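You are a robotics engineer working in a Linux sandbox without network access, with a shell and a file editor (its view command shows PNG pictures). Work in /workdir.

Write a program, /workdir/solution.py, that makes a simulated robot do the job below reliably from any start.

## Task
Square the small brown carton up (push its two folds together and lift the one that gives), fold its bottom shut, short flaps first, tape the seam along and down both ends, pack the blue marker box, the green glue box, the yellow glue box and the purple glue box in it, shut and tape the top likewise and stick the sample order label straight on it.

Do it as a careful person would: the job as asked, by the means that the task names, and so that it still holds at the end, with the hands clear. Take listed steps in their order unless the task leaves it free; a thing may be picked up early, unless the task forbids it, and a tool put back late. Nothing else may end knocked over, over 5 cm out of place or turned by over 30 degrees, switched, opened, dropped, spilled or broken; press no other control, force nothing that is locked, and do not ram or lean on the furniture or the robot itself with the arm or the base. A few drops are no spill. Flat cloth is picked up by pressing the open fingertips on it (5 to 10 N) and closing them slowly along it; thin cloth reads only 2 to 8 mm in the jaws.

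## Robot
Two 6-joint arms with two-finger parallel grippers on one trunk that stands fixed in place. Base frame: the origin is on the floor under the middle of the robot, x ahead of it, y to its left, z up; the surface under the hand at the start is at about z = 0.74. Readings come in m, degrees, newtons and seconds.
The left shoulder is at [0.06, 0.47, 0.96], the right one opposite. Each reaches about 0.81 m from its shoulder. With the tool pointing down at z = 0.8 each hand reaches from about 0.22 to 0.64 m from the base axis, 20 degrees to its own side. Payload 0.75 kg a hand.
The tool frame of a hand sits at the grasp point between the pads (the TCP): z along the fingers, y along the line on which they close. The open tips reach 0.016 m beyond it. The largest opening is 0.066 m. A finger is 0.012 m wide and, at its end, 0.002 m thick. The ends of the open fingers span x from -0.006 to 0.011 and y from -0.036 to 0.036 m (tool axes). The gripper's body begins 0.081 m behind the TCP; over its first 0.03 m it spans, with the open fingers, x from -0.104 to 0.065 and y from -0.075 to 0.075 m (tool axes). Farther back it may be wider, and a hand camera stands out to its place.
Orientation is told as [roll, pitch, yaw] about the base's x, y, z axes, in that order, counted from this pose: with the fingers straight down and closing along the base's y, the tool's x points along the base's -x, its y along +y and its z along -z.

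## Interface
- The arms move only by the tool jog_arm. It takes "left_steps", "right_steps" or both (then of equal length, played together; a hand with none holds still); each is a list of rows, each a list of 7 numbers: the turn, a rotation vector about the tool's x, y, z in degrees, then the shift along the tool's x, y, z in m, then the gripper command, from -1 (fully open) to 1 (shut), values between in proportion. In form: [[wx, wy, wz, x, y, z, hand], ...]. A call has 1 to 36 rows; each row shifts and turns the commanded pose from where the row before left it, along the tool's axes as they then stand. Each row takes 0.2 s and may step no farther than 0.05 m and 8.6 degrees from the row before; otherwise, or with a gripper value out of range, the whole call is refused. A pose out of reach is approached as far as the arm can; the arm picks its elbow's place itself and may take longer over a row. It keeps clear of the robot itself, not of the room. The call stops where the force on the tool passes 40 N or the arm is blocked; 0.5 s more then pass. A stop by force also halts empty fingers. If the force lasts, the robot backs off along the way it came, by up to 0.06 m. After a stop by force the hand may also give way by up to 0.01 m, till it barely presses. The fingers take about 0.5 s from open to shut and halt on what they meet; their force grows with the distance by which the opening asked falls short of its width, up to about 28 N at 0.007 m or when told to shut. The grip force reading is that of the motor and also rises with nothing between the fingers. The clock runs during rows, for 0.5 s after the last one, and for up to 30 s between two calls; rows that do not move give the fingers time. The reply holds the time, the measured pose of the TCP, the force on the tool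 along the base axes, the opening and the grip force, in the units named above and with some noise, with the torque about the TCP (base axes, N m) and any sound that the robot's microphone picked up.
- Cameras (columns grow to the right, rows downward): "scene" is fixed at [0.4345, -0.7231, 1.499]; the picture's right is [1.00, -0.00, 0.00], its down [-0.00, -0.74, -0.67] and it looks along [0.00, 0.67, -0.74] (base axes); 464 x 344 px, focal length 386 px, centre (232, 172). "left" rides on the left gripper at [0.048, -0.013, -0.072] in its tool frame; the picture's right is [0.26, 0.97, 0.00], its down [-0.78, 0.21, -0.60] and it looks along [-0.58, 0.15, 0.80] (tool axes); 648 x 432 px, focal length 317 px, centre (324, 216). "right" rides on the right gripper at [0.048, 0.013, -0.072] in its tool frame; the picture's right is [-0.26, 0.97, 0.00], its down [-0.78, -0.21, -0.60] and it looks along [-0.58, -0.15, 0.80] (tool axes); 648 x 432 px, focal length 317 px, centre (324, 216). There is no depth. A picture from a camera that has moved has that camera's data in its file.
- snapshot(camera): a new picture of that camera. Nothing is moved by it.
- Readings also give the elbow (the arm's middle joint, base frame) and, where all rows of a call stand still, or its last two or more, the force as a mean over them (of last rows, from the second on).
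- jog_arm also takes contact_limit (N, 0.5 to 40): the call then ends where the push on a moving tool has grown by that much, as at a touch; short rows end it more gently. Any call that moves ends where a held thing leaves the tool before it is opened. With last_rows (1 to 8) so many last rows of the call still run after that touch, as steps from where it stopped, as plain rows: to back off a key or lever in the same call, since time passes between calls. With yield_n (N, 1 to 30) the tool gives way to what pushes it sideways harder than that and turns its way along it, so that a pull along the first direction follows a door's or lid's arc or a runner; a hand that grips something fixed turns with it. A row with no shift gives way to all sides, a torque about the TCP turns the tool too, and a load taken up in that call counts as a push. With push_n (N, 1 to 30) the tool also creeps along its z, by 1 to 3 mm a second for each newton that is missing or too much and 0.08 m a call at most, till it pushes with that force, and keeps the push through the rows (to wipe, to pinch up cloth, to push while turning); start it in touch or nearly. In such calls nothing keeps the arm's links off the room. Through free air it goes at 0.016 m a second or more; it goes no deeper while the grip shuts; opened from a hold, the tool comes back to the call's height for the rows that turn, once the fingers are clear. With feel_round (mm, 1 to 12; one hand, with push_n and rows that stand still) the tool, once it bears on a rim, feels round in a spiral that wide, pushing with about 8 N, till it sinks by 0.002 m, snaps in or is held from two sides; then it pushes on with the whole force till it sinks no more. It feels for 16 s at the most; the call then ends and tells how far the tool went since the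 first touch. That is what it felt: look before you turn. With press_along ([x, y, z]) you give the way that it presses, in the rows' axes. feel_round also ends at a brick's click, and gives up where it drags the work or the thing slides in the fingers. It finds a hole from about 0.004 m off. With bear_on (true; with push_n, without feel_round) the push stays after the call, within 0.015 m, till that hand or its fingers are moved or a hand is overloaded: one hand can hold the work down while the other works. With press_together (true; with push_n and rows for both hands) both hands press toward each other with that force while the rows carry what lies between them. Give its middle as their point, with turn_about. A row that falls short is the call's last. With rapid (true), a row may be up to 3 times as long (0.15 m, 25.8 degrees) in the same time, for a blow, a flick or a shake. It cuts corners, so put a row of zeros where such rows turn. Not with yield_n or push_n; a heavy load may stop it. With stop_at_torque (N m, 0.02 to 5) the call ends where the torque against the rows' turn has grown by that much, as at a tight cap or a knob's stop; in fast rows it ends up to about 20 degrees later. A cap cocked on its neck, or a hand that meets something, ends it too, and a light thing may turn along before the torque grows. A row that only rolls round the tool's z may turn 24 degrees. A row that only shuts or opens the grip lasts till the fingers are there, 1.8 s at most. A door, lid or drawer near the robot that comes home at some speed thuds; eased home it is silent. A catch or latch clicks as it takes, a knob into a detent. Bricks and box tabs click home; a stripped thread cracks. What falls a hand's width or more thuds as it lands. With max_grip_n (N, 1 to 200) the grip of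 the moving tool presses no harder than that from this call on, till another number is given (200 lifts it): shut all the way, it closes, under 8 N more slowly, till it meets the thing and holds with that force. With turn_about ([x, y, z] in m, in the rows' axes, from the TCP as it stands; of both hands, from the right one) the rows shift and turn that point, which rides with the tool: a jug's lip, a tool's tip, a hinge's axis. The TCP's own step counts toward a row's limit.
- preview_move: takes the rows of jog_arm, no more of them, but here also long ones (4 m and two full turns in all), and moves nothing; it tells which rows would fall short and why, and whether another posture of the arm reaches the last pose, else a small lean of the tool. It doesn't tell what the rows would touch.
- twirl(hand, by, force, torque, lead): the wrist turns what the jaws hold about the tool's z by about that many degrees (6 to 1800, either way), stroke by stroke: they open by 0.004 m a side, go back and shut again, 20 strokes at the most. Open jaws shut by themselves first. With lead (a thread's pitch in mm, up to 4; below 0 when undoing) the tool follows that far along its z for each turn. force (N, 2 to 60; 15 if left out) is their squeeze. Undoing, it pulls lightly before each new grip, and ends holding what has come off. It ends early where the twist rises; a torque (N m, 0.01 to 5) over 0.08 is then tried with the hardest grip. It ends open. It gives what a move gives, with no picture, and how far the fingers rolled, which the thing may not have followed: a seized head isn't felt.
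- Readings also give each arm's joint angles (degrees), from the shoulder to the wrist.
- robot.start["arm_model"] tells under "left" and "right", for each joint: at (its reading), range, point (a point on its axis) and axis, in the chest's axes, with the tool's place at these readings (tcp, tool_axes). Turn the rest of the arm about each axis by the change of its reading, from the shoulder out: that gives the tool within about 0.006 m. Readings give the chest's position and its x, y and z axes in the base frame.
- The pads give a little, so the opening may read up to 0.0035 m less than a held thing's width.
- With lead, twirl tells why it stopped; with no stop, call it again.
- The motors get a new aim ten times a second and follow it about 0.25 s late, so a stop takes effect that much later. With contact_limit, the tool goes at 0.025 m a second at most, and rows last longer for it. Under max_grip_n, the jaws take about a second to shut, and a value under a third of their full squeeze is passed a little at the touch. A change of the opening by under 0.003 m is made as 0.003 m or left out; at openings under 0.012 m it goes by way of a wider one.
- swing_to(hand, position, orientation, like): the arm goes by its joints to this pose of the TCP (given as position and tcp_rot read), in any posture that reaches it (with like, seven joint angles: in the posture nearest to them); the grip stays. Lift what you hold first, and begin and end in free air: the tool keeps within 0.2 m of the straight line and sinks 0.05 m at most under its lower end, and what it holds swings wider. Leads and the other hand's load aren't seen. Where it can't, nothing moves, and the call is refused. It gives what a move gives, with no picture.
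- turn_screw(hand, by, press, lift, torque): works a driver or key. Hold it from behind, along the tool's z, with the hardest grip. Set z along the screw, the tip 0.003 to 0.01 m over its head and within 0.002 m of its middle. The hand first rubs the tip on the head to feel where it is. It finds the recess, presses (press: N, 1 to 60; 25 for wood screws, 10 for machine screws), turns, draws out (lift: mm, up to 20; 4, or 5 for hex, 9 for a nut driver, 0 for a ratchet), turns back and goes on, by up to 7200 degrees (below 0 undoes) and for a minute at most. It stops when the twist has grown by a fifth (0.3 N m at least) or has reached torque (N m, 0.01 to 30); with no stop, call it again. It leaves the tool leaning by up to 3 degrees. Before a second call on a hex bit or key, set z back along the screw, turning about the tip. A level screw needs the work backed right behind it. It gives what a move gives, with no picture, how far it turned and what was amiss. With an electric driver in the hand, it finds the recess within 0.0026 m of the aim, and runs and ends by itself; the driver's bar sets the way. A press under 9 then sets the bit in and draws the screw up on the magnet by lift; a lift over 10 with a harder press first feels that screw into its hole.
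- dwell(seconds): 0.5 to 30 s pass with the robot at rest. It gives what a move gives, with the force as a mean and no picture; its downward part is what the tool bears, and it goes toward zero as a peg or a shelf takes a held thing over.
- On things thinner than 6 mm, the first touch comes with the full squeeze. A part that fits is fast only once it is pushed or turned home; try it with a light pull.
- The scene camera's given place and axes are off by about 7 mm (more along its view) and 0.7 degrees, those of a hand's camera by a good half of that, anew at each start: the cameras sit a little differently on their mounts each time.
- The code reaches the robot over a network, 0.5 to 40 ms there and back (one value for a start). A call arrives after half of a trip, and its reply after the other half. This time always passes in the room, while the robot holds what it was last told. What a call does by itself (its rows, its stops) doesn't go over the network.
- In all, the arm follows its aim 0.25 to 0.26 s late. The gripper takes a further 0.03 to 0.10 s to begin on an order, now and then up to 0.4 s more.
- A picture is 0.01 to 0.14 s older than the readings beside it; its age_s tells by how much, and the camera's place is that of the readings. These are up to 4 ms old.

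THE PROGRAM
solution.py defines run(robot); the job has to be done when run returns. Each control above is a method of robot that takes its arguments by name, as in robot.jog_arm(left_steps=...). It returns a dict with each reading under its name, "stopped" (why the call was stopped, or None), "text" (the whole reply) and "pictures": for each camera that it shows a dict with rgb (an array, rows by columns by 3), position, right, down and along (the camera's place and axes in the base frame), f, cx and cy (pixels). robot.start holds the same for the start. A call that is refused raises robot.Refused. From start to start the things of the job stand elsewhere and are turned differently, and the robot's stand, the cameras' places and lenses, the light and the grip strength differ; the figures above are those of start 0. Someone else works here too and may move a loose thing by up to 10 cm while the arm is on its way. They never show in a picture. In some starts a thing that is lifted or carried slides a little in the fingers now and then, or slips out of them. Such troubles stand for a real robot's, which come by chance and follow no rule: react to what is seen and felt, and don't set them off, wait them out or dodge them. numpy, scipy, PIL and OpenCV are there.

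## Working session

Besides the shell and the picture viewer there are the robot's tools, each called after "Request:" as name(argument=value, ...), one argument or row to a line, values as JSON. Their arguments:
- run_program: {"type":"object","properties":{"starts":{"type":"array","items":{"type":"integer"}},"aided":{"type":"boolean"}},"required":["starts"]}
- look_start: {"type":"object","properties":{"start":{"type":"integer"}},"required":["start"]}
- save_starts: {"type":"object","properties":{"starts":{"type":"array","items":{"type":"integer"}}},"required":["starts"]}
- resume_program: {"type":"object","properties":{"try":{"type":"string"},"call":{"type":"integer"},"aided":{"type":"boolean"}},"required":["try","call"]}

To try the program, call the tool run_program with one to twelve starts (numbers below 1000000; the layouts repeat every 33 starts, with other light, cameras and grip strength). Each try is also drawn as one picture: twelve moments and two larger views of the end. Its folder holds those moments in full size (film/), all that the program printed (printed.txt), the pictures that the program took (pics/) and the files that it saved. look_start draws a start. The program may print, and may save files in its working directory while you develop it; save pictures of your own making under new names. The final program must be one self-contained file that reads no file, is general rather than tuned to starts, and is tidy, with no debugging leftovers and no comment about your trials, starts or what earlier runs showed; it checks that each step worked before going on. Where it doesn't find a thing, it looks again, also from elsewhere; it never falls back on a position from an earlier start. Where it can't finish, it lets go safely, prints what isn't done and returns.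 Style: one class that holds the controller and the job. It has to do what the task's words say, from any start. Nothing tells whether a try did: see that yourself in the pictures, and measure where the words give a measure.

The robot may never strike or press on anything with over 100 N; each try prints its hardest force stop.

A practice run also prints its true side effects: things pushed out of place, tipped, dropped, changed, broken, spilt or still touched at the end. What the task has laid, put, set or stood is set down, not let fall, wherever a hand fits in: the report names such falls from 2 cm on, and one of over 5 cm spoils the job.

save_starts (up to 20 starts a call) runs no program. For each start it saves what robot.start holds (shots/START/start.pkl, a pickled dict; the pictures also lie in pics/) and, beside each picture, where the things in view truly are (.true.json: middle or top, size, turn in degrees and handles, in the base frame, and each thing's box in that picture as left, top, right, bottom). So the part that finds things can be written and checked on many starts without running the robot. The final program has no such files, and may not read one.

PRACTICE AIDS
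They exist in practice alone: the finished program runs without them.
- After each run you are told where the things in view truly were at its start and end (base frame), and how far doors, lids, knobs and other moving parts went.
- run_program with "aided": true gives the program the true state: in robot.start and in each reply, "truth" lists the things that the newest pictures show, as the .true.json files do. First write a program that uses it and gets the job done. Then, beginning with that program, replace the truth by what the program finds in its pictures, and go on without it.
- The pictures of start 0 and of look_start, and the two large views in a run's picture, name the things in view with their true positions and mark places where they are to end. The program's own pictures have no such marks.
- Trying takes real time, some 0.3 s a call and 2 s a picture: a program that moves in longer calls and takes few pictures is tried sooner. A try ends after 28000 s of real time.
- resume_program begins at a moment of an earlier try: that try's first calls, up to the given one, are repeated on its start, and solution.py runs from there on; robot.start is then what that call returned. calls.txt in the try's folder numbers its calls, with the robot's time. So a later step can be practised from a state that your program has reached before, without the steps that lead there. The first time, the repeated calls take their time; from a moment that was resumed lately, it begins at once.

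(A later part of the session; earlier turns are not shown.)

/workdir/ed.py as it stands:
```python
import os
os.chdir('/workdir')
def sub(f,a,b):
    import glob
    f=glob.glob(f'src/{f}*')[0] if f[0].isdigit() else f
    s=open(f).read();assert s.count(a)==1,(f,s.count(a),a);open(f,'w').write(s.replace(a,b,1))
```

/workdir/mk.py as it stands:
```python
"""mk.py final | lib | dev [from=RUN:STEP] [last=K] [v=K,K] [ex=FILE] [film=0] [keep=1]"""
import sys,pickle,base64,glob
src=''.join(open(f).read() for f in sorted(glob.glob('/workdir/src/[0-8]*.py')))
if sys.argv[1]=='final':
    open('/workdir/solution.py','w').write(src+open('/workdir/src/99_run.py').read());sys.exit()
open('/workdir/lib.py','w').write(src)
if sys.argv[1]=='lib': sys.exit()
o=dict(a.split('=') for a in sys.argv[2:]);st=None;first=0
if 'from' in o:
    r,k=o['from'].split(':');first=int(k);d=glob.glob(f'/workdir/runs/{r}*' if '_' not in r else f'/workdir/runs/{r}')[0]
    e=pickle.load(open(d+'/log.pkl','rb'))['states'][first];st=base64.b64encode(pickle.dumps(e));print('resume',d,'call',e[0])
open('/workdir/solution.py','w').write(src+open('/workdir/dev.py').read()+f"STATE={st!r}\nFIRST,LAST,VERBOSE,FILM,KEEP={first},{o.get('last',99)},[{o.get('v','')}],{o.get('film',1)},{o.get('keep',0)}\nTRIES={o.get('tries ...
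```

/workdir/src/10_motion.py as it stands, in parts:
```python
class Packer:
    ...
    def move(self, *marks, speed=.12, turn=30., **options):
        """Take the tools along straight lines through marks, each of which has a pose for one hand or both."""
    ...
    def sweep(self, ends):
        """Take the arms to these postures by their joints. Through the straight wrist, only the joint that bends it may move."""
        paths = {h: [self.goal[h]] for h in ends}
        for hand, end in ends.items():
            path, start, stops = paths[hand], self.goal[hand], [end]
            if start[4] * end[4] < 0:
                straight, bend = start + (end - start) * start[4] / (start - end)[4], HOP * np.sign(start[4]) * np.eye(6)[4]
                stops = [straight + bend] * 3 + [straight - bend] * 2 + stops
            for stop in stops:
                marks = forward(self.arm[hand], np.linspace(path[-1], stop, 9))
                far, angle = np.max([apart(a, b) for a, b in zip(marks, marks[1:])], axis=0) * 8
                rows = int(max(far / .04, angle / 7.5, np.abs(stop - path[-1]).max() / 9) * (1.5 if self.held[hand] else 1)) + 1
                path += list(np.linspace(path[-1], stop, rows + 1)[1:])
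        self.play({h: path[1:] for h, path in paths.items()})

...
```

```bash
cd /workdir && cat src/40_boxes.py src/80_job.py src/99_run.py dev.py
```

```text
    # ---- The boxes

    def pick(self, name, turn, tilt, roll=0., back=0.):
        """Take a box across its width, with the tool tilted along it. The box turns and rolls to fit the jaws."""
        def at(z):
            box = flat_pose(*self.place[name][:2], self.place[name][2] + turn, TABLE + z + abs(roll) / 3000)
            return {LEFT: box @ pose(size[2] / 2 * Z, rx(roll)) @ pose(-size[2] / 2 * Z) @ grasp}

        size, self.gap[LEFT] = BOXES[name], OPEN
        grasp = pose((-back, 0, size[2] - .004), pointing(X, tilt))
        self.park(RIGHT)
        self.reach(at(.1))
        self.confirm(name, LEFT)
        self.move(at(.045))
        self.settle(LEFT)
        self.confirm(name, LEFT)
        self.probe(at(0))
        self.grip({LEFT: 0}, force=15)
        self.expect(abs(self.opening(LEFT) - size[1]) < .006, f'the {name} box is not in the fingers')
        box = inverse(grasp)
        self.held[LEFT] = SimpleNamespace(name=name, pose=box, points=beads(cuboid(box, size, (size[2] / 2 + .004) * Z)),
                                          width=size[1], mass=.08, tip=TIP * Z)
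        del self.world[name]
        self.move(at(.07))
        self.inspect(LEFT, [LEFT], .004)

    def fetch(self, name):
        """Take a box in the way that suits its place in the carton."""
        self.perform(partial(self.pick, name), [(turn, PACKING[name][3], roll) for roll in (0, -10, 10) for turn in (0, 180)],
                     [LEFT], [name])

    def put(self, *figures):
        """Set the box in the hand down on the table, where it can be fetched from."""
        box = self.held[LEFT]
        low = flat_pose(*figures, TABLE + .001) @ inverse(box.pose)
        self.reach({LEFT: shifted(low, .07 * Z)})
        self.move({LEFT: low}, speed=.08)
        self.grip({LEFT: OPEN})
        self.held[LEFT] = None
        self.note(box.name, figures)
        self.shift({LEFT: .08 * Z})
        self.require(lambda: self.feasible(self.fetch, box.name), 'the box could not be taken up again')

    def tow(self, name, turn, tilt, *step):
        """Drag a box under two fingertips to where it can be taken."""
        def at(figures, z):
            return {LEFT: flat_pose(*figures, TABLE + BOXES[name][2] + z) @ tips(np.zeros(3), rz(turn) @ pointing(Y, tilt))}

        way, self.gap[LEFT] = np.linspace(self.place[name], self.place[name] + step, 5), OPEN
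        self.reach(at(way[0], .08))
        self.confirm(name, LEFT)
        self.move(at(way[0], .02))
        self.move(at(way[0], .002), speed=.03)
        self.press({LEFT: -5 * Z})
        self.move(*(at(figures, .002) for figures in way[1:]), speed=.03, turn=15)
        self.move(at(way[-1], .08), pushes={LEFT: 0 * Z})
        for figures in way[1:]:
            self.note(name, figures)
            self.require(lambda: self.nearness(name, ['table']) > .006, 'the box would touch something')
        self.require(lambda: distance(self.world[name][0], [self.table]).max() < .01, 'the box would come too near the edge')
        self.require(lambda: self.feasible(self.fetch, name), 'the box could not be taken up')
        self.watch(name, [LEFT])

    def put_aside(self, name):
        """Carry a box out of the zones. If it can only be taken awkwardly, rather drag it a little."""
        def free(figures):
            points = beads(resting_shape(name, figures)[name][0], .02)
            return (distance(points, self.zones).min() > .01 and distance(points, self.solids([name, 'table'])).min() > .022
                    and distance(points, [self.table]).max() == 0)

        def carry_off(*grasp):
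            if grasp:
                self.pick(name, *grasp)
            self.perform(self.put, spots, [LEFT])

        spots = sorted(product(np.arange(.22, .68, .02), np.arange(.16, .66, .02), (-90, -45, 0, 45, 90, 180)),
                       key=lambda f: np.hypot(f[0] - .3, f[1] - .55) + (f[2] % 90) / 1000)
        spots = list(filter(free, spots))
        grasps = product((0, 180, -15, 15, 165, 195, -25, 25, 155, 205), (10, -15, 25, -30, 35, 45), (0, -12, 12), (0, .025))
        drags = product((0, 180), (0, 9), np.arange(-2, 3) * .035, np.arange(-2, 3) * .035, (0, -30, 30))
        ways = [(2 * abs(wrap(g[0], 180)) + abs(g[1]) + 2 * abs(g[2]) + 500 * g[3], partial(carry_off, *g)) for g in grasps]
        ways += [(55 + 50 * norm(np.array(d[2:]) * (1, 1, .001)), partial(self.tow, name, *d)) for d in drags if any(d[2:])]
        if self.held[LEFT]:
            return carry_off()
        return self.perform(lambda _, way: way(), sorted(ways, key=lambda way: way[0]), [LEFT], [name])

    def make_room(self):
        """Clear the boxes out of the carton's way, and bring it to where it can be squared up."""
        def workable(figures, wary=0):
            self.wary, self.world = wary, {name: solids for name, solids in self.world.items() if name not in BOXES}
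            if np.any(figures != self.place['carton'][:3]):
                self.drag(figures)
            self.upend()

        here = self.place['carton'][:3]
        places = [here, *np.array(list(product(np.arange(.33, .5, .02), np.arange(-.13, .18, .02), (-90, -100, -80, -72, -64))))]
        places.sort(key=lambda f: norm((f - (.43, -.05, -90)) * [1, 1, .003]) - .04 * (f is here))
        goal = next((f for wary in (1, .4, 0) for f in places if self.feasible(workable, f, wary)), None)
        self.expect(goal is not None, 'there is no room to square the carton up')
        zones = [cuboid(flat_pose(*f), (.42, .285, .1)) for f in np.linspace(here, goal, 5)]
        zones += [cuboid(flat_pose(*goal), (.24, .15, .1), -.28 * X), cuboid(flat_pose(*goal), (.32, .5, .1), (-.085, -.1, 0)),
                  cuboid(flat_pose(*FILLING), (.14, .3, .1), .14 * Y), *disc(flat_pose(*FILLING), .175, .1, (0, 0, 0))]
        self.zones = zones
        for name in sorted(BOXES, key=lambda name: -self.place[name][1]) * 2:
            if distance(beads(self.world[name][0], .02), zones).min() < .002:
                self.put_aside(name)
        for k in range(4):
            here = self.place['carton'][:3]
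            if norm((here - goal) * [1, 1, .003]) < .02 and self.feasible(workable, here):
                return
            self.drag(goal + bool(k) * np.clip(goal - here, [-.005, -.005, -1], [.005, .005, 1]))
        raise Trouble('the carton does not slide into place')

    def pack(self, name):
        """Set a box into its place in the carton."""
        def lower(lean, turn):
            def at(z, y=0., more=0):
                box = floor @ pose((0, y, z), ry(-lean - more) @ rx(roll)) @ pose(-height * Z, rz(yaw + turn))
                return {LEFT: box @ inverse(held.pose)}

            held, height = self.held[LEFT], BOXES[name][2] - .004
            floor = flat_pose(*self.place['carton'][:3], TABLE + .005 + height + .023 * sin(roll)) @ pose(middle)
            off, up = -.03 if roll else .025, TABLE - floor[2, 3]
            self.reach(at(up + .26, off, 12))
            self.inspect(LEFT, [LEFT], .004)
            self.confirm('carton')
            way = [at(up + .26, off, 12), at(up + .19, off, 6), at(up + .13, off / 2)]
            self.move(*way[1:], at(min(.05, up + .12)), speed=.1)
            self.settle(LEFT)
            self.move(at(0), speed=.03)
            self.grip({LEFT: held.width + spare})
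            self.held[LEFT] = None
            self.move(at(min(.04, up + .12)), *way[::-1])

        middle, yaw, roll, _, spare = PACKING[name]
        if name in self.world:
            if not self.feasible(self.fetch, name):
                self.put_aside(name)
            self.fetch(name)
        if self.held[LEFT]:
            leans = sorted((0, 3, 6, 9), key=lambda lean: abs(lean - 120 * middle[0]))
            self.perform(lower, product(leans, (0, 180) if roll else (0,)), [LEFT], ['carton'])
        if roll:
            self.perform(self.shove, product((0, 3, 6, 9), (0, 180)), [LEFT], ['carton'])
        for marks in MARKS[name]:
            self.arrange(*marks)
        del self.place[name]

    def shove(self, lean, turn):
        """Push the box that lies lengthwise against its wall, to leave room for those that lie crosswise."""
        def at(y, z, roll):
            R = ry(-lean) @ rx(roll) @ pointing(X, 0) @ rz(turn)
            return {LEFT: flat_pose(*self.place['carton'][:3]) @ tips(np.array([0, y, z]), R)}

        self.gap[LEFT] = 0
        self.reach(at(.005, .24, 3))
        self.move(at(.005, .06, 3))
        self.move(at(.005, .02, 3), speed=.06)
        self.move(at(.032, .02, 12), speed=.03)
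        self.move(at(.015, .03, 6), at(.005, .24, 3))

    def nudge(self, name, start, end, lean, turn):
        """Push a box along the carton, from one place of its middle to another."""
        def at(x, up=0.):
            point = np.array([x, .042 - max(0, up - .04) / 6 if roll else -.012, z + up])
            return {LEFT: flat_pose(*self.place['carton'][:3]) @ tips(point, rx(roll) @ pointing(side * X, lean) @ rz(turn))}

        middle, _, roll, *_ = PACKING[name]
        side, z = np.sign(start - end), max(middle[2] + BOXES[name][2] - .019, .025)
        behind = side * (BOXES[name][0 if roll else 1] / 2 + .013)
        start, end = np.clip(start + behind + side * .012, -.1, .1), end + behind
        self.gap[LEFT] = .008 if roll else .056
        self.reach(at(.3 * start, .24 - z))
        self.move(at(.5 * start, .13 - z), at(start, .04), at(start), speed=.07)
        self.move(at(end), speed=.02)
        self.move(at(end + side * .012, .03), at(.5 * start, .13 - z), at(.3 * start, .24 - z))

    def look_inside(self, name):
        """How far along the carton the middle of a packed box lies."""
        if self.rehearsal:
            return PACKING[name][0][0]
        self.gap[LEFT] = OPEN
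        self.travel({LEFT: self.vantage(LEFT, self.rim()[:3, 3], np.array([-.02, .03, .33]))})
        view, top = self.confirm('carton', LEFT), TABLE + .006 + PACKING[name][0][2] + BOXES[name][2]
        points = level(top)
        inside = distance(points, [cuboid(self.rim(), (LENGTH, WIDTH, 1))]) == 0
        cast = np.median(sample(view.rgb, project(view, points))[inside], axis=0) / view.white
        view.white, view.odds = view.white * np.sqrt(cast / cast.mean()), {}
        along = carry(inverse(self.rim()), points[inside & (overhead([view], name, top) > .2)])[:, 0]
        if len(along) * CELL ** 2 < .001:
            self.note(name, self.place['carton'][:3])
            raise Trouble(f'the {name} box is not in the carton')
        return np.percentile(along, [8, 92]).mean()

    def arrange(self, name, low, high):
        """Nudge a packed box till its middle lies between two marks."""
        for slack in (0, .004, .008)[:1 if self.rehearsal else 3]:
            middle = self.look_inside(name)
            if low - slack <= middle <= high + slack:
                return
            self.perform(partial(self.nudge, name, middle, np.clip(middle, low + .006, high - .006)),
                         product((20, 12, 28), (180, 0)), [LEFT], ['carton'])

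    # ---- The job

    def steps(self):
        sealing, filling = partial(self.handily, SEALING), partial(self.handily, FILLING)
        return {'look over the table': self.survey,
                'make room': self.make_room,
                'square the carton up': self.square,
                'stand it on its top': self.upend,
                'fold the short bottom flaps': self.crease,
                'fold the long bottom flaps': partial(sealing, self.fold),
                'tape the bottom': partial(sealing, self.tape),
                'put the gun down': self.return_gun,
                'turn the carton over': partial(filling, self.turn_over),
                'spread the top flaps': partial(filling, self.flare),
                **{f'pack the {name} box': partial(filling, partial(self.pack, name)) for name in BOXES},
                'fold the short top flaps': partial(sealing, self.crease),
                'fold the long top flaps': partial(sealing, self.fold),
                'tape the top': partial(sealing, self.tape),
                'put the gun back': self.return_gun,
                'stick the label on': partial(filling, self.label),
                'rub the label down': partial(filling, self.rub_label),
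                'take the hands away': partial(self.park, *HANDS)}

    def withdraw(self):
        """Take the hands off the work. What has slipped out of them lies somewhere below."""
        for hand, held in self.held.items():
            self.push[hand] = np.zeros(3)
            if held and abs(self.opening(hand) - held.width) > .007:
                T, self.held[hand] = self.tool(hand) @ held.pose, None
                self.note(held.name, [*T[:2, 3], heading(T)])
                self.doubtful.add(held.name)
        for hand in HANDS:
            with suppress(Trouble):
                self.grip({hand: 0 if self.held[hand] else max(self.gap[hand], min(OPEN, self.opening(hand) + .02))}, None)
        for hand, (back, up) in product(HANDS, ((.02, .015), (0, .04), (0, .04))):
            if self.clearance(hand, self.goal[hand]) < .06:
                with suppress(Trouble):
                    self.shift({hand: up * Z - back * self.target(hand)[:3, 2]}, speed=.06)

    def attempt(self, title, step):
        """Do a step. After trouble, take the hands away, look again at the things concerned and start it over."""
        self.doubtful, self.alarms, self.failures = set(), set(), Counter()
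        for self.tries in range(TRIES):
            try:
                for name in sorted(self.doubtful & set(self.place) & set(self.world)):
                    self.watch(name)
                    self.doubtful.remove(name)
                step()
                return True
            except Trouble as trouble:
                print(f'Trying to {title}: {trouble}')
                self.withdraw()
        return False

    def free_hands(self):
        if self.held[LEFT]:
            self.put_aside(self.held[LEFT].name)
        if self.held[RIGHT] and self.held[RIGHT].name == 'gun':
            self.return_gun()
        if self.held[RIGHT]:
            self.grip({RIGHT: OPEN})
            self.held[RIGHT] = None

    def give_up(self):
        """Put down what the hands hold, and take them away."""
        for step in self.free_hands, partial(self.park, *HANDS):
            self.attempt('clear up', step)

    def work(self):
        steps = self.steps()
        for k, (title, step) in enumerate(steps.items()):
            if not self.attempt(title, step):
                self.give_up()
                print('Not done:', '; '.join(list(steps)[k:]))
                return
        print('The carton is packed, taped and labelled.')


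def run(robot):
    Packer(robot).work()


import pickle,base64,traceback,time
np.set_printoptions(precision=3,suppress=True,linewidth=200)
_out=open('out.txt','w')
def print(*a): _out.write(' '.join(str(x) for x in a)[:400 if 'Trying' not in a[0] else 130]+'\n');_out.flush()
def I(v): return '('+','.join(str(int(round(x))) for x in v)+')'
LOG=SimpleNamespace(n=0,T={},states={},views=[],step=0,calls=[],film=[],fits=[])
def true_place(T,n,stance):
    try:
        if n=='carton':
            P={k[19:]:t for k,t in T.items() if k.startswith('small brown carton')};t=P['']
            if stance=='flat': return np.r_[(np.array(t['centre'])+rz(t['yaw'])@X*.085)[:2],t['yaw']]
            W={k:np.array(P[k+' wall']['centre']) for k in('left','right','back') if k+' wall' in P};o=np.array(t['centre'])
            if 'back' in W: return np.r_[((o+W['back'])/2)[:2],t['yaw']]
            return None
        t=[T[k] for k in T if {'label':'order label','gun':'tape gun','blue':'blue marker'}.get(n,n) in k][0]
        return np.r_[t['centre'][:2],t['yaw']+(90 if n=='label' else 0)]
    except (KeyError,IndexError): return None
class Dev(Packer):
    def call(s,name,**a):
        if s.rehearsal: return None
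        s.robot.last={'text':'','stopped':'refused'}
        try: return Packer.call(s,name,**a)
        finally: s.log(name,s.robot.last)
    def log(s,name,r):
        LOG.n+=1
        if name=='snapshot': LOG.now={t['name']:t for t in r.get('truth',[])};LOG.T.update(LOG.now)
        LOG.calls.append((LOG.n,name,{k:v for k,v in s.reply.items() if k not in('pictures','text','truth')},dict(s.goal)))
        if r.get('stopped'): print('STOP',LOG.n,r['stopped'][:110])
        if 'short by' in r['text']: print('SHORT',LOG.n,[l[:200] for l in r['text'].split('\n') if 'short by' in l])
        h=[l[:60] for l in r['text'].split('\n') if l.startswith('heard')]
        if h: print('   ',LOG.n,*h)
    def picture(s,hand):
        v=Packer.picture(s,hand)
        if LOG.step or KEEP: LOG.views.append(dict(vars(v),odds={},rgb=cv2.imencode('.png',v.rgb)[1],n=LOG.n,step=LOG.step,truth=LOG.now,tool={h:s.tool(h) for h in HANDS},place=dict(s.place),stance=s.stance,held=dict(s.held)))
        return v
    def recognise(s,name,views,within,*a):
        b=s.place.get(name);LOG.fits=[];ok=Packer.recognise(s,name,views,within,*a);f=s.place.get(name);t=true_place(LOG.T,name,s.stance)
        if LOG.step or not ok: print('  see',LOG.n,name,'' if ok else 'NOT',*([] if f is None else [I(np.r_[f[:2]*1e3,f[2:]]),'' if b is None else 'moved'+I(np.r_[(f-b)[:2]*1e3,f[2]-b[2]]),'' if t is None else 'err'+I(np.r_[(f[:2]-t[:2])*1e3,wrap(f[2]-t[2],180)])]),*['%.2f %d'%(x.share,x.count) for x in sorted(LOG.fits,key=lambda x:-x.share)[:2]],*[s.stance,len(LOG.fits)]*(len(LOG.fits)>1))
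        return ok
    def find_label(s):
        if s.rehearsal: return Packer.find_label(s)
        f=Packer.find_label(s);print('  label',None if f is None else I(f*[1e3,1e3,1]),'%.2f %d'%(LOG.fits[-1].share,LOG.fits[-1].count));return f
    def inspect(s,*h,**k):
        LOG.fits=[];ok=Packer.inspect(s,*h,**k)
        if LOG.fits:
            f=max(LOG.fits,key=lambda f:f.count*f.share);o='';t=LOG.T.get('blue tape gun')
            if t and s.held[h[0]].name=='gun':
                W=inverse(s.tool(RIGHT)@s.held[RIGHT].pose);a,b=carry(W,t['centre']),carry(W,t['handles'][0])-(-.094,-.017,0);o='true roller'+I((a+1.5*(a-b)*[0,1,1])*1e3)+' centre'+I(a*1e3)
            print('  inspect',LOG.n,I(f.figures*[1e3,1e3,1e3,1,1,1]),'%.2f %d'%(f.share,f.count),o)
        return ok
    def confirm(s,*a):
        try:
            LOG.fits=[];b=s.place[a[0]]
            try: return Packer.confirm(s,*a)
            finally:
                for f in LOG.fits: print('  conf',LOG.n,a[0],I((f.figures-b)[:3]*[1e3,1e3,1]),f.count,f.wrong)
        except Trouble as e:
            if not LENIENT: raise
            print('  (would stop)',e)
    def look_inside(s,n):
        if s.rehearsal: return Packer.look_inside(s,n)
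        u=9
        try: u=Packer.look_inside(s,n);return u
        finally:
            f=true_place(LOG.T,'carton','upright');o=f'  inside {n[0]}={u*1e3:.0f}'
            for b in BOXES:
                t=[t for k,t in LOG.now.items() if k.startswith(b) and 'box' in k]
                if t and f is not None and b not in s.world: f[2]=wrap(f[2],180);o+=' '+b[0]+I(np.r_[carry(inverse(flat_pose(*f)),t[0]['centre'])*1e3,wrap(t[0]['yaw']-f[2],180),t[0]['tilt']])
            print(o)
    def cstr(s):
        o=''
        for t in sorted(LOG.now.values(),key=lambda t:t['name']):
            n=t['name']
            if n=='small brown carton': o=f"B{I(np.array(t['centre'])*1e3)} y{t['yaw']:.0f} t{t['tilt']} "+o
            elif 'now' in t and (abs(t['now'])>2.5) and 'back wall' not in n and 'right wall' not in n: o+=''.join(w[0] for w in n.split()[3:] if w!='flap').upper()+f"{t['now']:.0f} "
        return o
    def tell(s,tag='',hands=HANDS,snap=True):
        if s.rehearsal: return
        if snap: LOG.film.append((LOG.n+1,LOG.step,cv2.imencode('.jpg',s.call('snapshot',camera='scene')['pictures']['scene']['rgb'])[1]))
        o=f'[{LOG.n}] {tag} '
        for h in hands: o+=f"{h[0].upper()}{I(s.tool(h)[:3,3]*1e3)} e{I((s.tool(h)-s.target(h))[:3,3]*1e3)} F{I(s.reply[h+'_ft_force'])} g{s.opening(h)*1e3:.0f}| "
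        if snap and getattr(s.held[RIGHT],'name','')=='gun' and RIGHT in hands and 'blue tape gun' in LOG.now:
            t=LOG.now['blue tape gun'];T=s.tool(RIGHT);y=T[:3,1]*np.sign(s.held[RIGHT].pose[1,1]);d=np.array(t['centre'])-t['handles'][0];x=unit(d-y*(d@y))
            G=pose(t['centre'],np.c_[x,y,np.cross(x,y)])@pose(R=rz(np.degrees(np.arcsin(d@y/norm(d))-np.arcsin(.017/norm(d)))));W=inverse(s.rim()@pose(.002*Z))
            o+='roller'+I(carry(W@G,ROLLER)*1e3)+' model'+I(carry(W@T@s.held[RIGHT].pose,ROLLER)*1e3)+' '
        print(o+(s.cstr() if snap else ''))
    def move(s,*marks,**o):
        try: Packer.move(s,*marks,**o)
        finally:
            if LOG.step in VERBOSE and not s.rehearsal: s.tell('',[h for h in HANDS if any(h in m for m in marks)])
    def follow(s,*a):
        f=Packer.follow(s,*a);s.tell(f'follow {f*1e3:.0f}',[RIGHT]);return f
    def route(s,h,end,k):
        c=s.clearance(h,end)
        if c<.012: print('  tight',h,'%.0f'%(c*1e3))
        return Packer.route(s,h,end,k)
    def perform(s,action,variants=((),),hands=HANDS,touching=()):
        def told(*v):
            a,w=(v[1].func,v[1].args) if v and isinstance(v[-1],partial) else (action,v)
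            if not s.rehearsal: print('  do',getattr(a,'__name__',None) or a.func.__name__,str([x if isinstance(x,(str,int)) else round(float(x),3) for x in w if np.isscalar(x)]),[s.flip[h] for h in hands])
            return action(*v)
        return Packer.perform(s,told,variants,hands,touching)
    def attempt(s,title,step):
        if title not in s.steps(): return Packer.attempt(s,title,step)
        k=list(s.steps()).index(title)
        if k<FIRST: return True

        LOG.step=k;LOG.states[k]=(LOG.n,pickle.dumps({k:v for k,v in vars(s).items() if k not in('robot','reply')}),pickle.dumps(LOG.T))
        if k>LAST: raise KeyboardInterrupt
        print(f'== {k} {title} n{LOG.n} t{s.reply["time"]:.0f}')
        try: return Packer.attempt(s,title,step)
        finally:
            if FILM: s.tell('end',[])
_fit=fit
def fit(*a,**k):
    f=_fit(*a,**k);LOG.fits.append(f);return f
class Proxy:
    def __init__(s,r): s.r=r;s.start=r.start;s.Refused=r.Refused
    def __getattr__(s,name):
        def f(**a): s.last=getattr(s.r,name)(**a);return s.last
        return f
def run(robot):
    c=Dev(Proxy(robot))
    if STATE:
        n,st,T=pickle.loads(base64.b64decode(STATE));LOG.n=n;vars(c).update(pickle.loads(st));LOG.T=pickle.loads(T);c.home=c.home or dict(c.place)
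    try: job(c)
    except KeyboardInterrupt: pass
    except Exception: _out.write(traceback.format_exc()[-700:])
    finally:
        print('time',c.reply['time'],'calls',LOG.n);pickle.dump(vars(LOG),open('log.pkl','wb'))
def job(c): c.work()
```

```bash
cd /workdir && cat src/50_carton.py
```

```text
    # ---- The carton

    def rim(self):
        """The middle of the upper end of the standing carton."""
        return carton_pose(self.stance, self.place['carton']) @ pose(HEIGHT / 2 * Z)

    def foresee(self, stance, figures, long=0., short=0.):
        """Note how the carton should stand after a motion."""
        self.stance = stance
        self.note('carton', [*figures[:3], 2 if stance == 'flat' else 90, long, short, long, short])
        self.require(lambda: self.nearness('carton', ['table'] + ['stand'] * (stance == 'flat')) > .004 + .006 * self.wary,
                     'the carton would touch something')

    def drag(self, goal):
        """Slide the flat carton under the fingertips of both hands."""
        def slide(across, tilt):
            def at(figures, z):
                points = {h: carry(flat_pose(*figures), (-.15 * SIDE[h], across, .011 + z)) for h in HANDS}
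                return {h: tips(p, pointing(unit((p - SHOULDER[h]) * [1, 1, 0]), tilt)) for h, p in points.items()}

            self.gap = {h: .004 for h in HANDS}
            self.reach(at(self.place['carton'][:3], .06))
            self.confirm('carton')
            way = np.linspace(self.place['carton'][:3], goal, 4)
            self.move(at(way[0], .001), speed=.06)
            self.press({h: -7 * Z for h in HANDS})
            self.move(*(at(figures, .001) for figures in way[1:]), speed=.04, turn=10)
            self.move(at(goal, .06), pushes={h: 0 * Z for h in HANDS})
            for figures in way[2:]:
                self.foresee('flat', figures)

        self.perform(slide, product((-.04, 0, .04), (0, 9)), touching=['carton'])
        self.watch('carton')

    def site(self, best, *steps):
        """A place for the standing carton, as near as can be to the best one, at which these steps can be done."""
        def workable(figures, wary):
            self.wary = wary
            self.foresee(self.stance, figures, *self.place['carton'][4:6])
            for step in steps:
                step()

        best = np.maximum(best, (self.table[0, 0] + .045, -1, -90))
        places = best + np.array(list(product((0, .015, .03), np.arange(-3, 5) * .015, (0, 5, -5, 10))))
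        places = sorted(places, key=lambda f: norm((f - best) * [1, 1, .003]))[:50]
        return next((f for wary in (1, .4, 0) for f in places if self.feasible(workable, f, wary)), best)

    def slide(self, goal):
        """Slide the standing carton to a goal between the open fingers of both hands."""
        def action(*tilts):
            def at(figures, out=0., up=0.):
                T = flat_pose(*figures, self.rim()[2, 3] - .03 + up)
                return {h: T @ corner(SIDE[h] * (.0883 + out) * Y, pointing(-SIDE[h] * Y, tilt)) for h, tilt in zip(HANDS, tilts)}

            start, self.gap = self.place['carton'], {h: OPEN for h in HANDS}
            self.reach(at(start[:3], .045, .03))
            self.confirm('carton')
            self.move(at(start[:3], .02), at(start[:3]), speed=.05)
            self.press({h: -6 * SIDE[h] * self.rim()[:3, 1] for h in HANDS})
            self.move(*(at(figures) for figures in np.linspace(start[:3], goal, 4)[1:]), speed=.04, turn=10)
            self.press({h: 0 * Z for h in HANDS})
            self.move(at(goal, .02), at(goal, .045, .03), speed=.05)
            self.foresee(self.stance, goal, *start[4:6])

        self.perform(action, product((78, 68, 58), repeat=2), touching=['carton'])
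        self.watch('carton')

    def handily(self, best, step):
        """Do a step on the standing carton. If it stands badly for that, free the hands and slide it first."""
        if not self.feasible(step):
            self.free_hands()
            self.slide(self.site(best, step))
        step()

    def feel_table(self):
        """Lower both hands in small steps till they sink no more."""
        hands = () if self.rehearsal else HANDS
        for _ in range(7):
            if hands:
                before = {h: self.tool(h)[2, 3] for h in hands}
                self.shift({h: -.002 * Z for h in hands})
                hands = [h for h in hands if before[h] - self.tool(h)[2, 3] > .0004]

    def square(self):
        """Push the folds together, lift the right one, and bend the walls beyond square so that they stay there."""
        def left(out, z=0.):
            return {LEFT: T @ tips(np.array([-.2425 - out, 0, floor[LEFT] + z + .0015]), pointing(X, 45) @ rz(turn))}

        def right(radius, angle, tilt, z=0., pivot=0.):
            return {RIGHT: T @ corner((pivot, 0, floor[RIGHT] + BOARD + z) + radius * ry(-angle) @ X, pointing(-X, tilt))}

        def top(angle, z=0.):
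            return {LEFT: T @ tips((-.18, 0, BOARD + z) + WIDTH * ry(-angle) @ X, pointing(X, 0) @ rz(turn))}

        def span():
            return norm(carry(self.tool(LEFT), TIP * Z) - carry(self.tool(RIGHT), (-.006, 0, TIP)))

        def action(late, way):
            nonlocal turn, floor
            turn, floor, self.gap = way, {h: 0. for h in HANDS}, {LEFT: 0, RIGHT: OPEN}
            self.reach({**left(.032, .07), **right(.164, shear, early, .07)})
            self.confirm('carton')
            low = {**left(.032), **right(.164, 2, early)}
            self.move({h: shifted(low[h], .004 * Z) for h in HANDS}, speed=.06)
            self.feel_table()
            floor, table = {h: (self.tool(h) - low[h])[2, 3] + .0005 for h in HANDS}, self.tool(LEFT)[2, 3]
            self.move({**left(.032, .002), **right(.164, shear, early)}, speed=.04)
            for out in .025, .016, .007, -.002:
                floor[LEFT] += max(0, table + .002 - self.tool(LEFT)[2, 3])
                self.move(left(out, .002), speed=.03)
            self.shift({LEFT: (table + .0005 - self.tool(LEFT)[2, 3]) * Z})
            if shear < 12:
                self.foresee('flat', [*carry(T, (WIDTH - LENGTH) / 2 * X)[:2], heading(T)])
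                shut = span()
                for angle, radius in (4.5, .394), (8, .39), (11, .385), (12, .376):
                    self.move(right(radius, angle, early + 2, pivot=-.241), speed=.04)
                    if span() < shut - .005:
                        break
                else:
                    self.move(right(.4, 7, early, pivot=-.241), right(.165, 6, early), right(.19, 4, early), left(.015, .01), speed=.04)
                    self.expect(False, 'the carton does not open')
            self.move(*(right(.16, angle, np.interp(angle, [35, 95], [30, late])) for angle in range(35, 96, 10) if angle > shear), speed=.05)
            self.move(right(.157, 97, late), speed=.03)
            self.move({**left(.03, .01), **right(.157, 99, late)}, left(.1, .08), left(.12, .2), top(98, .04), speed=.1)
            self.move(top(98), speed=.05)
            self.press({LEFT: -15 * Z})
            self.move({**top(107), **right(.165, 106, late)}, speed=.05)
            self.shift({RIGHT: .06 * T[:3, 0] + .08 * Z})
            self.move(top(118), top(129, -.002), speed=.05, pushes={LEFT: -5 * Z})
            self.call('dwell', seconds=4)
            self.move(top(120), top(110), top(100), top(90), top(90, .05), speed=.08, pushes={LEFT: 0 * Z})
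            self.foresee('lying', [*carry(T, -LENGTH / 2 * X)[:2], heading(T)])

        shear, turn, floor = self.place['carton'][3], None, None
        T = flat_pose(*self.place['carton'][:3]) @ pose(((LENGTH - WIDTH * cos(shear)) / 2 + .018) * X)
        early = (33, 37, 30)[self.tries % 3]
        if shear < 78:
            if self.stance == 'flat' and not self.rehearsal and not self.feasible(self.square):
                self.make_room()
                return self.square()
            self.perform(action, product((28, 38, 48), (90, -90)), touching=['carton', 'table'])
            self.watch('carton')
        return self.expect(self.place['carton'][3] > 78, 'the carton is not square')

    def upend(self):
        """Take the carton by its short bottom flaps and stand it on its top flaps."""
        def action(up, lean, *end):
            def at(angle, lift=0., back=0.):
                start, share = self.place['carton'], angle / 90
                p = (1 - share) * carry(carton_pose('lying', start), .117 * Z)[:2] + share * np.array(end)
                T = flat_pose(*p, (1 - share) * start[2] - 90 * share, TABLE + .254 * sin(angle) + .0883 * cos(angle) + lift)
                R = pointing(Y, 90 - lean)
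                return {h: T @ pose(R=rx(-angle)) @ pose((-.1215 * SIDE[h], 0, up) - back * R[:, 2], R) for h in HANDS}

            self.gap = {h: .04 for h in HANDS}
            self.reach(at(0, back=.07))
            self.confirm('carton')
            self.move(at(0, back=.04))
            self.settle(*HANDS)
            self.move(at(0), speed=.06)
            self.grip({h: 0 for h in HANDS})
            self.move(*(at(angle, .02) for angle in range(0, 91, 15)), speed=.1)
            self.move(at(90), speed=.04)
            self.grip({h: .03 for h in HANDS})
            self.shift({h: .04 * Z - .03 * X for h in HANDS})
            self.foresee('upended', [*end, -90])

        grasps = (0, 27), (0, 32), (.025, 27), (.05, 20), (.04, 27)
        ends = [x for x in (.385, .365, .345, .325) if x > min(.38, self.table[0, 0] + .07)]
        if self.stance != 'upended':
            self.square()
            self.perform(action, [(*grasp, x, 0) for grasp in grasps for x in ends], touching=['carton'])
            self.watch('carton')
        self.expect(self.stance == 'upended', 'the carton does not stand')

    def crease(self):
        """Fold both short flaps in, pinch them against their walls, and take the carton by them to where it can be shut."""
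        def action(*leans):
            def at(x, z, gap=OPEN):
                mark = {}
                for hand, lean in zip(HANDS, leans):
                    point = np.array([SIDE[hand] * (x - .1215 - gap / 2), lean / 400 - .02, z - BOARD])
                    mark[hand] = self.rim() @ tips(point, pointing(Y, lean * np.interp(x, [-.05, .04], [2, 1])))
                return mark

            self.gap = {h: OPEN for h in HANDS}
            self.reach(at(-.05, .1))
            self.confirm('carton')
            self.move(at(-.05, .06), *(at(.055 * sin(a) - .004 * cos(a), .055 * cos(a) + .004 * sin(a)) for a in (-15, 0, 20, 40, 60, 80, 95)),
                      at(.05, -.022), speed=.06)
            self.expect(all(self.tool(h)[2, 3] < self.target(h)[2, 3] + .015 for h in HANDS), 'a short flap is not folded in')
            self.insist(at(.005, -.022, .008), gaps={h: 0 for h in HANDS}, speed=.02, max_grip_n=200)
            self.call('dwell', seconds=3)
            pinched = self.rehearsal or all(.0038 < self.opening(h) < .012 for h in HANDS)
            start, marks = self.place['carton'], []
            for figures in np.linspace(start[:3], goal if pinched else start[:3], 5):
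                self.foresee(self.stance, figures, start[4], 100)
                marks.append(at(.005, -.012 if self.stance == 'upended' else -.02, .008))
            self.move(*marks, at(.005, -.02, .008), speed=.08)
            self.insist(at(.052, -.022), gaps={h: OPEN for h in HANDS}, speed=.03)
            self.move(at(.052, .02), at(-.03, .03))
            self.expect(pinched, 'something is in the way of a short flap')

        goal = SEALING if self.rehearsal else self.site(SEALING, self.fold, self.tape)
        self.perform(action, product((0, 10), (18, 22)), touching=['carton'])
        self.watch('carton')

    def insist(self, mark, **options):
        """A move in which the fingers may lose their touch with the work."""
        for _ in range(4):
            try:
                return self.move(mark, **options)
            except Trouble as trouble:
                if 'left the tool' not in str(trouble):
                    raise
        raise Trouble('the fingers keep losing their hold')

    def fold(self):
        """Fold both long flaps in at once, and hold them down till their creases have taken it."""
        def action(most):
            def at(a, z=0.):
                p = rx(a) @ (0, .002, .062) + (0, .0865, z + .002)
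                tilt = np.interp(a, [0, 70], [20, most])
                return {h: self.rim() @ corner(p * (1, SIDE[h], 1), pointing(-SIDE[h] * Y, tilt)) for h in HANDS}

            first, self.gap = min(self.place['carton'][[4, 6]].min(), 0) - 18, {h: OPEN for h in HANDS}
            self.reach(at(first, .05))
            self.confirm('carton')
            self.move(at(first))
            self.move(*(at(a) for a in np.linspace(first, 92, 9)[1:]), speed=.05)
            self.call('dwell', seconds=4)
            self.move(at(75), at(50), at(30), at(30, .04), speed=.08)
            self.foresee(self.stance, self.place['carton'], 52, 100)

        self.perform(action, [(48,), (44,), (40,)], touching=['carton'])
        self.watch('carton')
        self.expect(self.place['carton'][[4, 6]].min() > 35, 'the long flaps do not stay in')

    def turn_over(self):
        """Clamp the carton by its long walls. The right hand rolls it over, with the left fingertips for a pivot."""
        def action(share):
            def at(angle, lift=0., out=0.):
                z = max(.106 * cos(angle), -.0845 * cos(angle)) + .1233 * abs(sin(angle)) + lift
                T = flat_pose(*(start + angle / 180 * (goal - start)), TABLE + z)
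                down, dip = ry(angle) @ -Z, np.interp(angle, [0, 60, 120, 180], [7, 0, 0, -9])
                return {LEFT: T @ tips((.0883 + out) * Y, pointing(-Y, 81)),
                        RIGHT: T @ tips(-(.0883 + out) * Y, frame(Y * cos(dip) + down * sin(dip), -down) @ rz(12))}

            start, across, self.gap = self.place['carton'][:3], self.rim()[:3, 1], {LEFT: 0, RIGHT: OPEN}
            goal = start + share * (np.maximum(FILLING, (self.table[0, 0] + .045, -1, -90)) - start)
            self.reach(at(0, .04, .035))
            self.confirm('carton')
            self.move(at(0, 0, .02), at(0, 0, .006))
            self.settle(*HANDS)
            self.move(at(0), speed=.03)
            self.press({h: -14 * SIDE[h] * across for h in HANDS})
            self.move(at(0, .02), speed=.04)
            self.move(*(at(angle, .02) for angle in range(15, 181, 15)), speed=.08, turn=25)
            self.move(at(180, -.001), speed=.03)
            self.press({h: 0 * Z for h in HANDS})
            self.move(at(180, 0, .015), at(180, .04, .035), speed=.05)
            self.foresee('upright', goal)

        if self.stance != 'upright':
            self.perform(action, [(1,), (.5,), (0,)], touching=['carton'])
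            self.watch('carton')

    def flare(self):
        """Bend the top flaps outward, so that there is room for the hand between them."""
        def action(side, half, flap, turns):
            def at(a, up=0., back=0.):
                return {h: self.rim() @ tips(SIDE[h] * side * (half + flap * sin(a) + .031 - back) + (flap * cos(a) - .018 + up) * Z, R)
                        for h, R in zip(HANDS, turns)}

            self.gap = {h: OPEN for h in HANDS}
            self.reach(at(0, .04, .015))
            self.confirm('carton')
            self.move(at(0, 0, .015))
            self.move(at(0), at(12), at(25), at(38), speed=.05)
            self.call('dwell', seconds=3)
            self.move(at(15), at(15, .04))

        self.perform(partial(action, Y, .0865, LONG_FLAP), [([pointing(-X, -t)] * 2,) for t in (10, 18)], touching=['carton'])
        self.foresee('upright', self.place['carton'], -19)
        self.perform(partial(action, -X, .1215, SHORT_FLAP), [([pointing(-Y, 0), pointing(Y, t)],) for t in (25, 32, 39)],
                     touching=['carton'])
        self.foresee('upright', self.place['carton'], -19, -19)
        self.watch('carton')
```

```bash
cd /workdir && cat src/60_tape.py src/70_label.py
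```

```text
    # ---- The tape

    def take_gun(self):
        """Take the gun by its handle, at a slant at which the butt comes to rest on the hand."""
        def action(slant, turn):
            def at(z):
                return {RIGHT: shifted(resting('gun', self.place['gun']) @ gun_grasp(slant, turn), z * Z)}

            self.gap[RIGHT] = .05
            self.reach(at(.07))
            self.confirm('gun', RIGHT)
            self.move(at(.04))
            self.settle(RIGHT)
            self.confirm('gun', RIGHT)
            self.probe(at(0))
            self.settle(RIGHT)
            self.grip({RIGHT: 0})
            self.expect(abs(self.opening(RIGHT) - .023) < .006, 'the gun is not in the fingers')
            self.hold_gun(inverse(gun_grasp(54)), bulk=False)
            del self.world['gun']
            self.move(at(.08 + .2 * sin(54 - slant)), speed=.05)
            self.hold_gun(self.held[RIGHT].pose)

        if not self.held[RIGHT]:
            self.perform(action, product(SLANTS, (0, 9, -9)), [RIGHT], ['gun', 'table'])

    def hold_gun(self, T, bulk=True):
        """Note how the gun sits in the hand. On its way up from its place or down to it, its bulk is known to fit."""
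        points = np.vstack([beads(solid) for solid in gun_solids(T)]) if bulk else carry(T, [(.02, 0, 0)])
        self.held[RIGHT] = SimpleNamespace(name='gun', pose=T, points=points, width=.024, mass=.4, tip=carry(T, ROLLER))

    def show_gun(self, yaw):
        """Hold the gun up before both cameras, to see where its roller is."""
        T, self.gap[LEFT] = flat_pose(.43, -.15, yaw, 1.08), OPEN
        self.reach({RIGHT: T @ inverse(self.held[RIGHT].pose)})
        self.travel({LEFT: self.vantage(LEFT, carry(T, .05 * X), T[:3, :3] @ (0, .24, .17))})
        self.expect(self.inspect(RIGHT, HANDS, .008, 2, 2), 'the gun is not to be made out in the hand')

    def return_gun(self):
        """Lay the gun down where it was at the start."""
        def action(slant, farther, turn):
            figures = self.home['gun'] + (farther, 0, turn)
            low = resting('gun', figures) @ gun_grasp(slant)
            self.reach({RIGHT: shifted(low, (.09 + .2 * sin(54 - slant)) * Z)})
            self.hold_gun(self.held[RIGHT].pose, bulk=False)
            self.move({RIGHT: shifted(low, (.02 + .2 * sin(54 - slant)) * Z)})
            self.move({RIGHT: low}, speed=.03)
            self.held[RIGHT] = None
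            self.note('gun', figures)
            self.require(lambda: not (farther or turn) or self.nearness('gun', ['table']) > .004, 'the gun would touch something')
            self.grip({RIGHT: .05})
            self.shift({RIGHT: .07 * Z})

        if self.held[RIGHT] or norm((self.place['gun'] - self.home['gun']) * [1, 1, .002]) > .042:
            self.take_gun()
            self.park(LEFT)
            self.perform(action, product(SLANTS, (0, .015, .025), (0, 9, -9)), [RIGHT], ['gun', 'table'])
            self.watch('gun', [RIGHT])

    def stroke(self):
        """Roll the tape up the far end, along the seam and down the near end, while the left hand holds the flaps."""
        def gun(x, z, rise, y=0.):
            R = np.column_stack([ry(rise) @ X, ry(rise) @ Z, -Y])
            return {RIGHT: top @ pose((x, y, z) - R @ ROLLER, R) @ inverse(self.held[RIGHT].pose)}

        def over(z, x=-.06, y=0.):
            return {LEFT: top @ tips(np.array([x, y, z]), pointing(X, 30))}

        def beside(z, y=.06):
            return {LEFT: top @ corner(np.array([.04, y, z]), pointing(-Y, 40))}

        top, self.gap[LEFT] = self.rim() @ pose(.002 * Z), OPEN
        along, force = top[:3, 0], min(9 + self.tries, 13)
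        self.reach({**over(.15), **gun(.165, -.015, 78)})
        self.confirm('carton')
        self.move(over(.06))
        self.move(over(.004), speed=.05)
        self.press({LEFT: -18 * Z})
        self.foresee(self.stance, self.place['carton'], 90, 100)
        self.move(gun(.15, -.034, 80), speed=.08)
        self.settle(RIGHT)
        self.heard = ''
        self.move(gun(.135, -.034, 80), speed=.03)
        self.press({RIGHT: 4 * Z - force * along})
        self.move(gun(.135 - self.follow(RIGHT, -along), -.004, 76), speed=.03)
        self.move(gun(.135, .012, 74), gun(.131, .022, 72), speed=.03, pushes={RIGHT: 4 * Z})
        self.listen('rip', 'the tape does not take on the far end')
        self.settle(RIGHT, tolerance=.003)
        self.move(gun(.11, .022, 72), speed=.03, pushes={RIGHT: -2 * along})
        self.move(gun(.108, .012, 72), speed=.02, pushes={RIGHT: -9 * Z - 2 * along})
        self.move(gun(.055, .012, 72), speed=.04)
        self.press({RIGHT: -11 * Z})
        self.move(over(.02, -.075), pushes={LEFT: 0 * Z})
        self.move(over(.04, -.09, .1), beside(.04, .1), beside(.02))
        self.move(beside(.002), speed=.04, pushes={LEFT: -15 * Z})
        self.move(gun(-.06, .012, 60), gun(-.12, .012, 50), speed=.05, pushes={RIGHT: -9 * Z - along})
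        self.move(gun(-.143, .01, 45), speed=.03, pushes={RIGHT: -2 * along})
        self.settle(RIGHT, tolerance=.003)
        self.expect('snap' not in self.heard, 'the tape has torn on the seam')
        self.listen('rip', 'the tape does not run along the seam')
        self.move(gun(-.143, -.008, 42), speed=.03, pushes={RIGHT: -3 * Z})
        self.move(gun(-.135, -.01, 40), speed=.02, pushes={RIGHT: force * along - 3 * Z})
        self.move(gun(-.135, -.03, 38), speed=.03)
        self.listen('rip', 'the tape does not take on the near end')
        self.move(gun(-.16, -.026, 45), speed=.04, pushes={RIGHT: 0 * Z})
        self.move(gun(-.175, .01, 55), gun(-.19, .05, 55, -.06), speed=.04)
        for _ in range(2):
            if not self.rehearsal and 'snap' not in self.heard:
                self.shift({RIGHT: .04 * (Z - Y)}, speed=.04)
        self.listen('snap', 'the tape has not come off the gun')
        self.move(beside(.06), pushes={LEFT: 0 * Z})

    def tape(self):
        self.park(LEFT)
        self.take_gun()
        self.perform(self.show_gun, [(20,), (0,), (40,)], [RIGHT])
        self.perform(self.stroke, touching=['carton'])
        self.watch('carton')
        self.expect(self.place['carton'][[4, 6]].min() > 75, 'the tape does not hold the flaps')

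    # ---- The label

    def take_label(self, turn, dip, yaw):
        """Pinch the end of the label that stands out from the feeder, and draw it off."""
        def at(back, x=0., z=0.):
            T = flat_pose(*self.place['label'], FEEDER_TOP - .001)
            return {RIGHT: T @ label_grasp(turn, dip, yaw, x - .042, z) @ pose(-back * Z)}

        clear, self.gap[RIGHT] = .025 + .025 * sin(yaw), .016 + .03 * sin(dip)
        self.reach(at(clear, -.004, .045))
        self.confirm('label')
        self.move(at(clear))
        self.settle(RIGHT)
        self.move(at(0), speed=.04)
        self.settle(RIGHT)
        self.grip({RIGHT: 0})
        sheet = inverse(label_grasp(turn, 0, yaw)) @ pose(R=ry(DROOP)) @ pose(.041 * X)
        self.held[RIGHT] = SimpleNamespace(name='label', pose=sheet, **vars(EMPTY))
        self.move(at(0, -.006, .012), at(0, -.013, .06), at(0, -.018, .13), speed=.06)
        self.held[RIGHT].points = beads(cuboid(sheet, (*LABEL[:2], .02)))

    def label_place(self):
        return self.rim() @ pose((0, -.04, .002))

    def rubber(self, x, y, z):
        return {LEFT: self.label_place() @ corner(np.array([x, y, z]), pointing(-Y, 50))}

    def lay_label(self):
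        """Lay the label on the right flap, far edge first, and hold it down with the left hand while the right lets go."""
        def at(a, dip, z=0.):
            T = self.label_place() @ pose((.057, 0, z) - .098 * ry(a) @ X, ry(dip + DROOP)) @ pose(.041 * X)
            return {RIGHT: T @ inverse(held.pose)}

        held, self.gap[LEFT] = self.held[RIGHT], OPEN
        self.reach(at(38, 25, .04))
        self.travel({LEFT: self.vantage(LEFT, self.label_place()[:3, 3], np.array([.05, .1, .3]))})
        self.confirm('carton', LEFT)
        self.inspect(RIGHT, [LEFT], .003, droop=5)
        self.move(at(38, 25, .02))
        self.settle(RIGHT)
        self.move(at(38, 25), at(28, 28), at(18, 35), at(9, 40), speed=.03)
        self.held[RIGHT], self.gap[LEFT] = None, .03
        self.reach(self.rubber(.03, .08, .05))
        self.move(self.rubber(.03, 0, .03), self.rubber(.03, 0, .001), speed=.05)
        self.press({LEFT: -8 * Z})
        self.grip({RIGHT: .008})
        self.shift({RIGHT: self.rim()[:3, :3] @ (-.025, 0, .004)}, speed=.03)
        self.shift({RIGHT: .07 * Z - .1 * Y}, speed=.06)
        self.move(self.rubber(-.04, 0, .001), speed=.04)
        self.move(self.rubber(-.04, .05, .06), pushes={LEFT: 0 * Z})

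    def find_label(self):
        """How the label lies on the carton, or None."""
        if self.rehearsal:
            return np.zeros(3)
        self.gap[LEFT] = OPEN
        self.park(RIGHT)
        for offset in (-.02, .05, .3), (-.1, .1, .35):
            self.travel({LEFT: self.vantage(LEFT, self.label_place()[:3, 3], np.array(offset))})
            view = self.confirm('carton', LEFT)
            found = fit([view], lambda f: posed_shape('label', self.label_place() @ flat_pose(*f, 0)), np.zeros(3),
                        np.array([.02, .02, 10]))
            if found.share > .6 and found.count > 25:
                return found.figures
        return None

    def label(self):
        def action(*variant):
            self.take_label(*variant)
            self.perform(self.lay_label, touching=['carton'])

        if self.held[RIGHT]:
            self.perform(self.lay_label, touching=['carton'])
        elif not self.tries or self.find_label() is None:
            self.watch('label', [RIGHT])
            grasps = sorted(product((1, -1), (15, 22, 30, 38, 45), (0, 20, 40, 55)), key=lambda g: 2 * g[1] + g[2])
            self.perform(action, grasps, [RIGHT], ['label', 'feeder'])
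        figures = self.find_label()
        self.expect(figures is not None, 'the label is not on the carton')
        self.expect(abs(figures[2]) < 8, 'the label is not straight')

    def rub_label(self):
        """Rub the label down along both sides, from its middle outward."""
        def action():
            self.gap[LEFT] = .03
            self.reach(self.rubber(0, .05, .06))
            self.confirm('carton')
            for y, x in product((-.022, .022), (.038, -.038)):
                self.move(self.rubber(0, y, .02), pushes={LEFT: 0 * Z})
                self.move(self.rubber(0, y, .001), speed=.04, pushes={LEFT: -7 * Z})
                self.move(self.rubber(x, y, .001), speed=.04)
                self.move(self.rubber(x, y, .02), speed=.06, pushes={LEFT: 0 * Z})
            self.shift({LEFT: .05 * Z})

        self.perform(action, hands=[LEFT], touching=['carton'])
```

```bash
cd /workdir && python3 - <<'E'
from ed import *
sub('10','''Through the straight wrist, only the joint that bends it may move."""''','''Where the wrist bends over to its other side, they pause while it is straight."""''')
sub('10','''                straight, bend = start + (end - start) * start[4] / (start - end)[4], HOP * np.sign(start[4]) * np.eye(6)[4]
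                stops = [straight + bend] * 3 + [straight - bend] * 2 + stops
''','''                stops = [start + (end - start) * start[4] / (start - end)[4]] * 5 + stops
''')
E
python3 mk.py lib && (time OMP_NUM_THREADS=1 python3 dry.py 0 18 2>&1 | tail -5) && python3 mk.py dev tries=6 && cat rs.py | head -40; nproc
```

```text
 0 0.41,-0.03,-90 0.37,-0.05,-20 0.37,-0.05,-20 p b y Ttape the topr5 ok 14s
18 0.43,-0.05,-90 0.37,-0.05,-20 0.37,-0.05,-20 p g y b ok 11s
ok
"""rs.py [RUN…]: what went wrong in the latest (or given) runs"""
import sys,glob,re
R=sys.argv[1:] or [sorted(glob.glob('runs/[0-9]*'))[-1][5:8]]
for d in sorted(sum((glob.glob(f'runs/{r}*') for r in R),[])):
    print('##',d[5:]);head=None;L=open(d+'/out.txt').read().split('\n');do=''
    for i,l in enumerate(L):
        if l.startswith('=='): head=l;do='';continue
        if l.startswith('  do'): do=l
        m=re.search(r'err\((-?\d+),(-?\d+),(-?\d+)',l)
        bad=l.startswith(('Trying','Not done','time','The carton','  label','  inside','ERR','SHORT')) or 'NOT' in l or 'Error' in l or l.startswith('STOP') and not L[i+1].startswith('Trying') or (m and max(abs(int(x)) for x in m.groups())>7)
        if l.startswith('  inside y='): bad=False
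        if ' follow ' in l and 'roller' in l: print('  far',re.search(r'follow \d+',l)[0],re.search(r'roller\S+',l)[0])
        if l.startswith('  inside') and not l.startswith('  inside b'): bad=False
        if l.startswith('  tight') and int(l.split()[-1])<4: bad=True
        if bad:
            if head and not l.startswith(('time','The','  label','  inside')): print(head);head=None
            print(re.sub(r'Trying to [^:]*:','  !',l)[:125],do[4:60] if l.startswith('Trying') else '')
2
real	0m15.213s
user	0m25.202s
sys	0m0.492s
```

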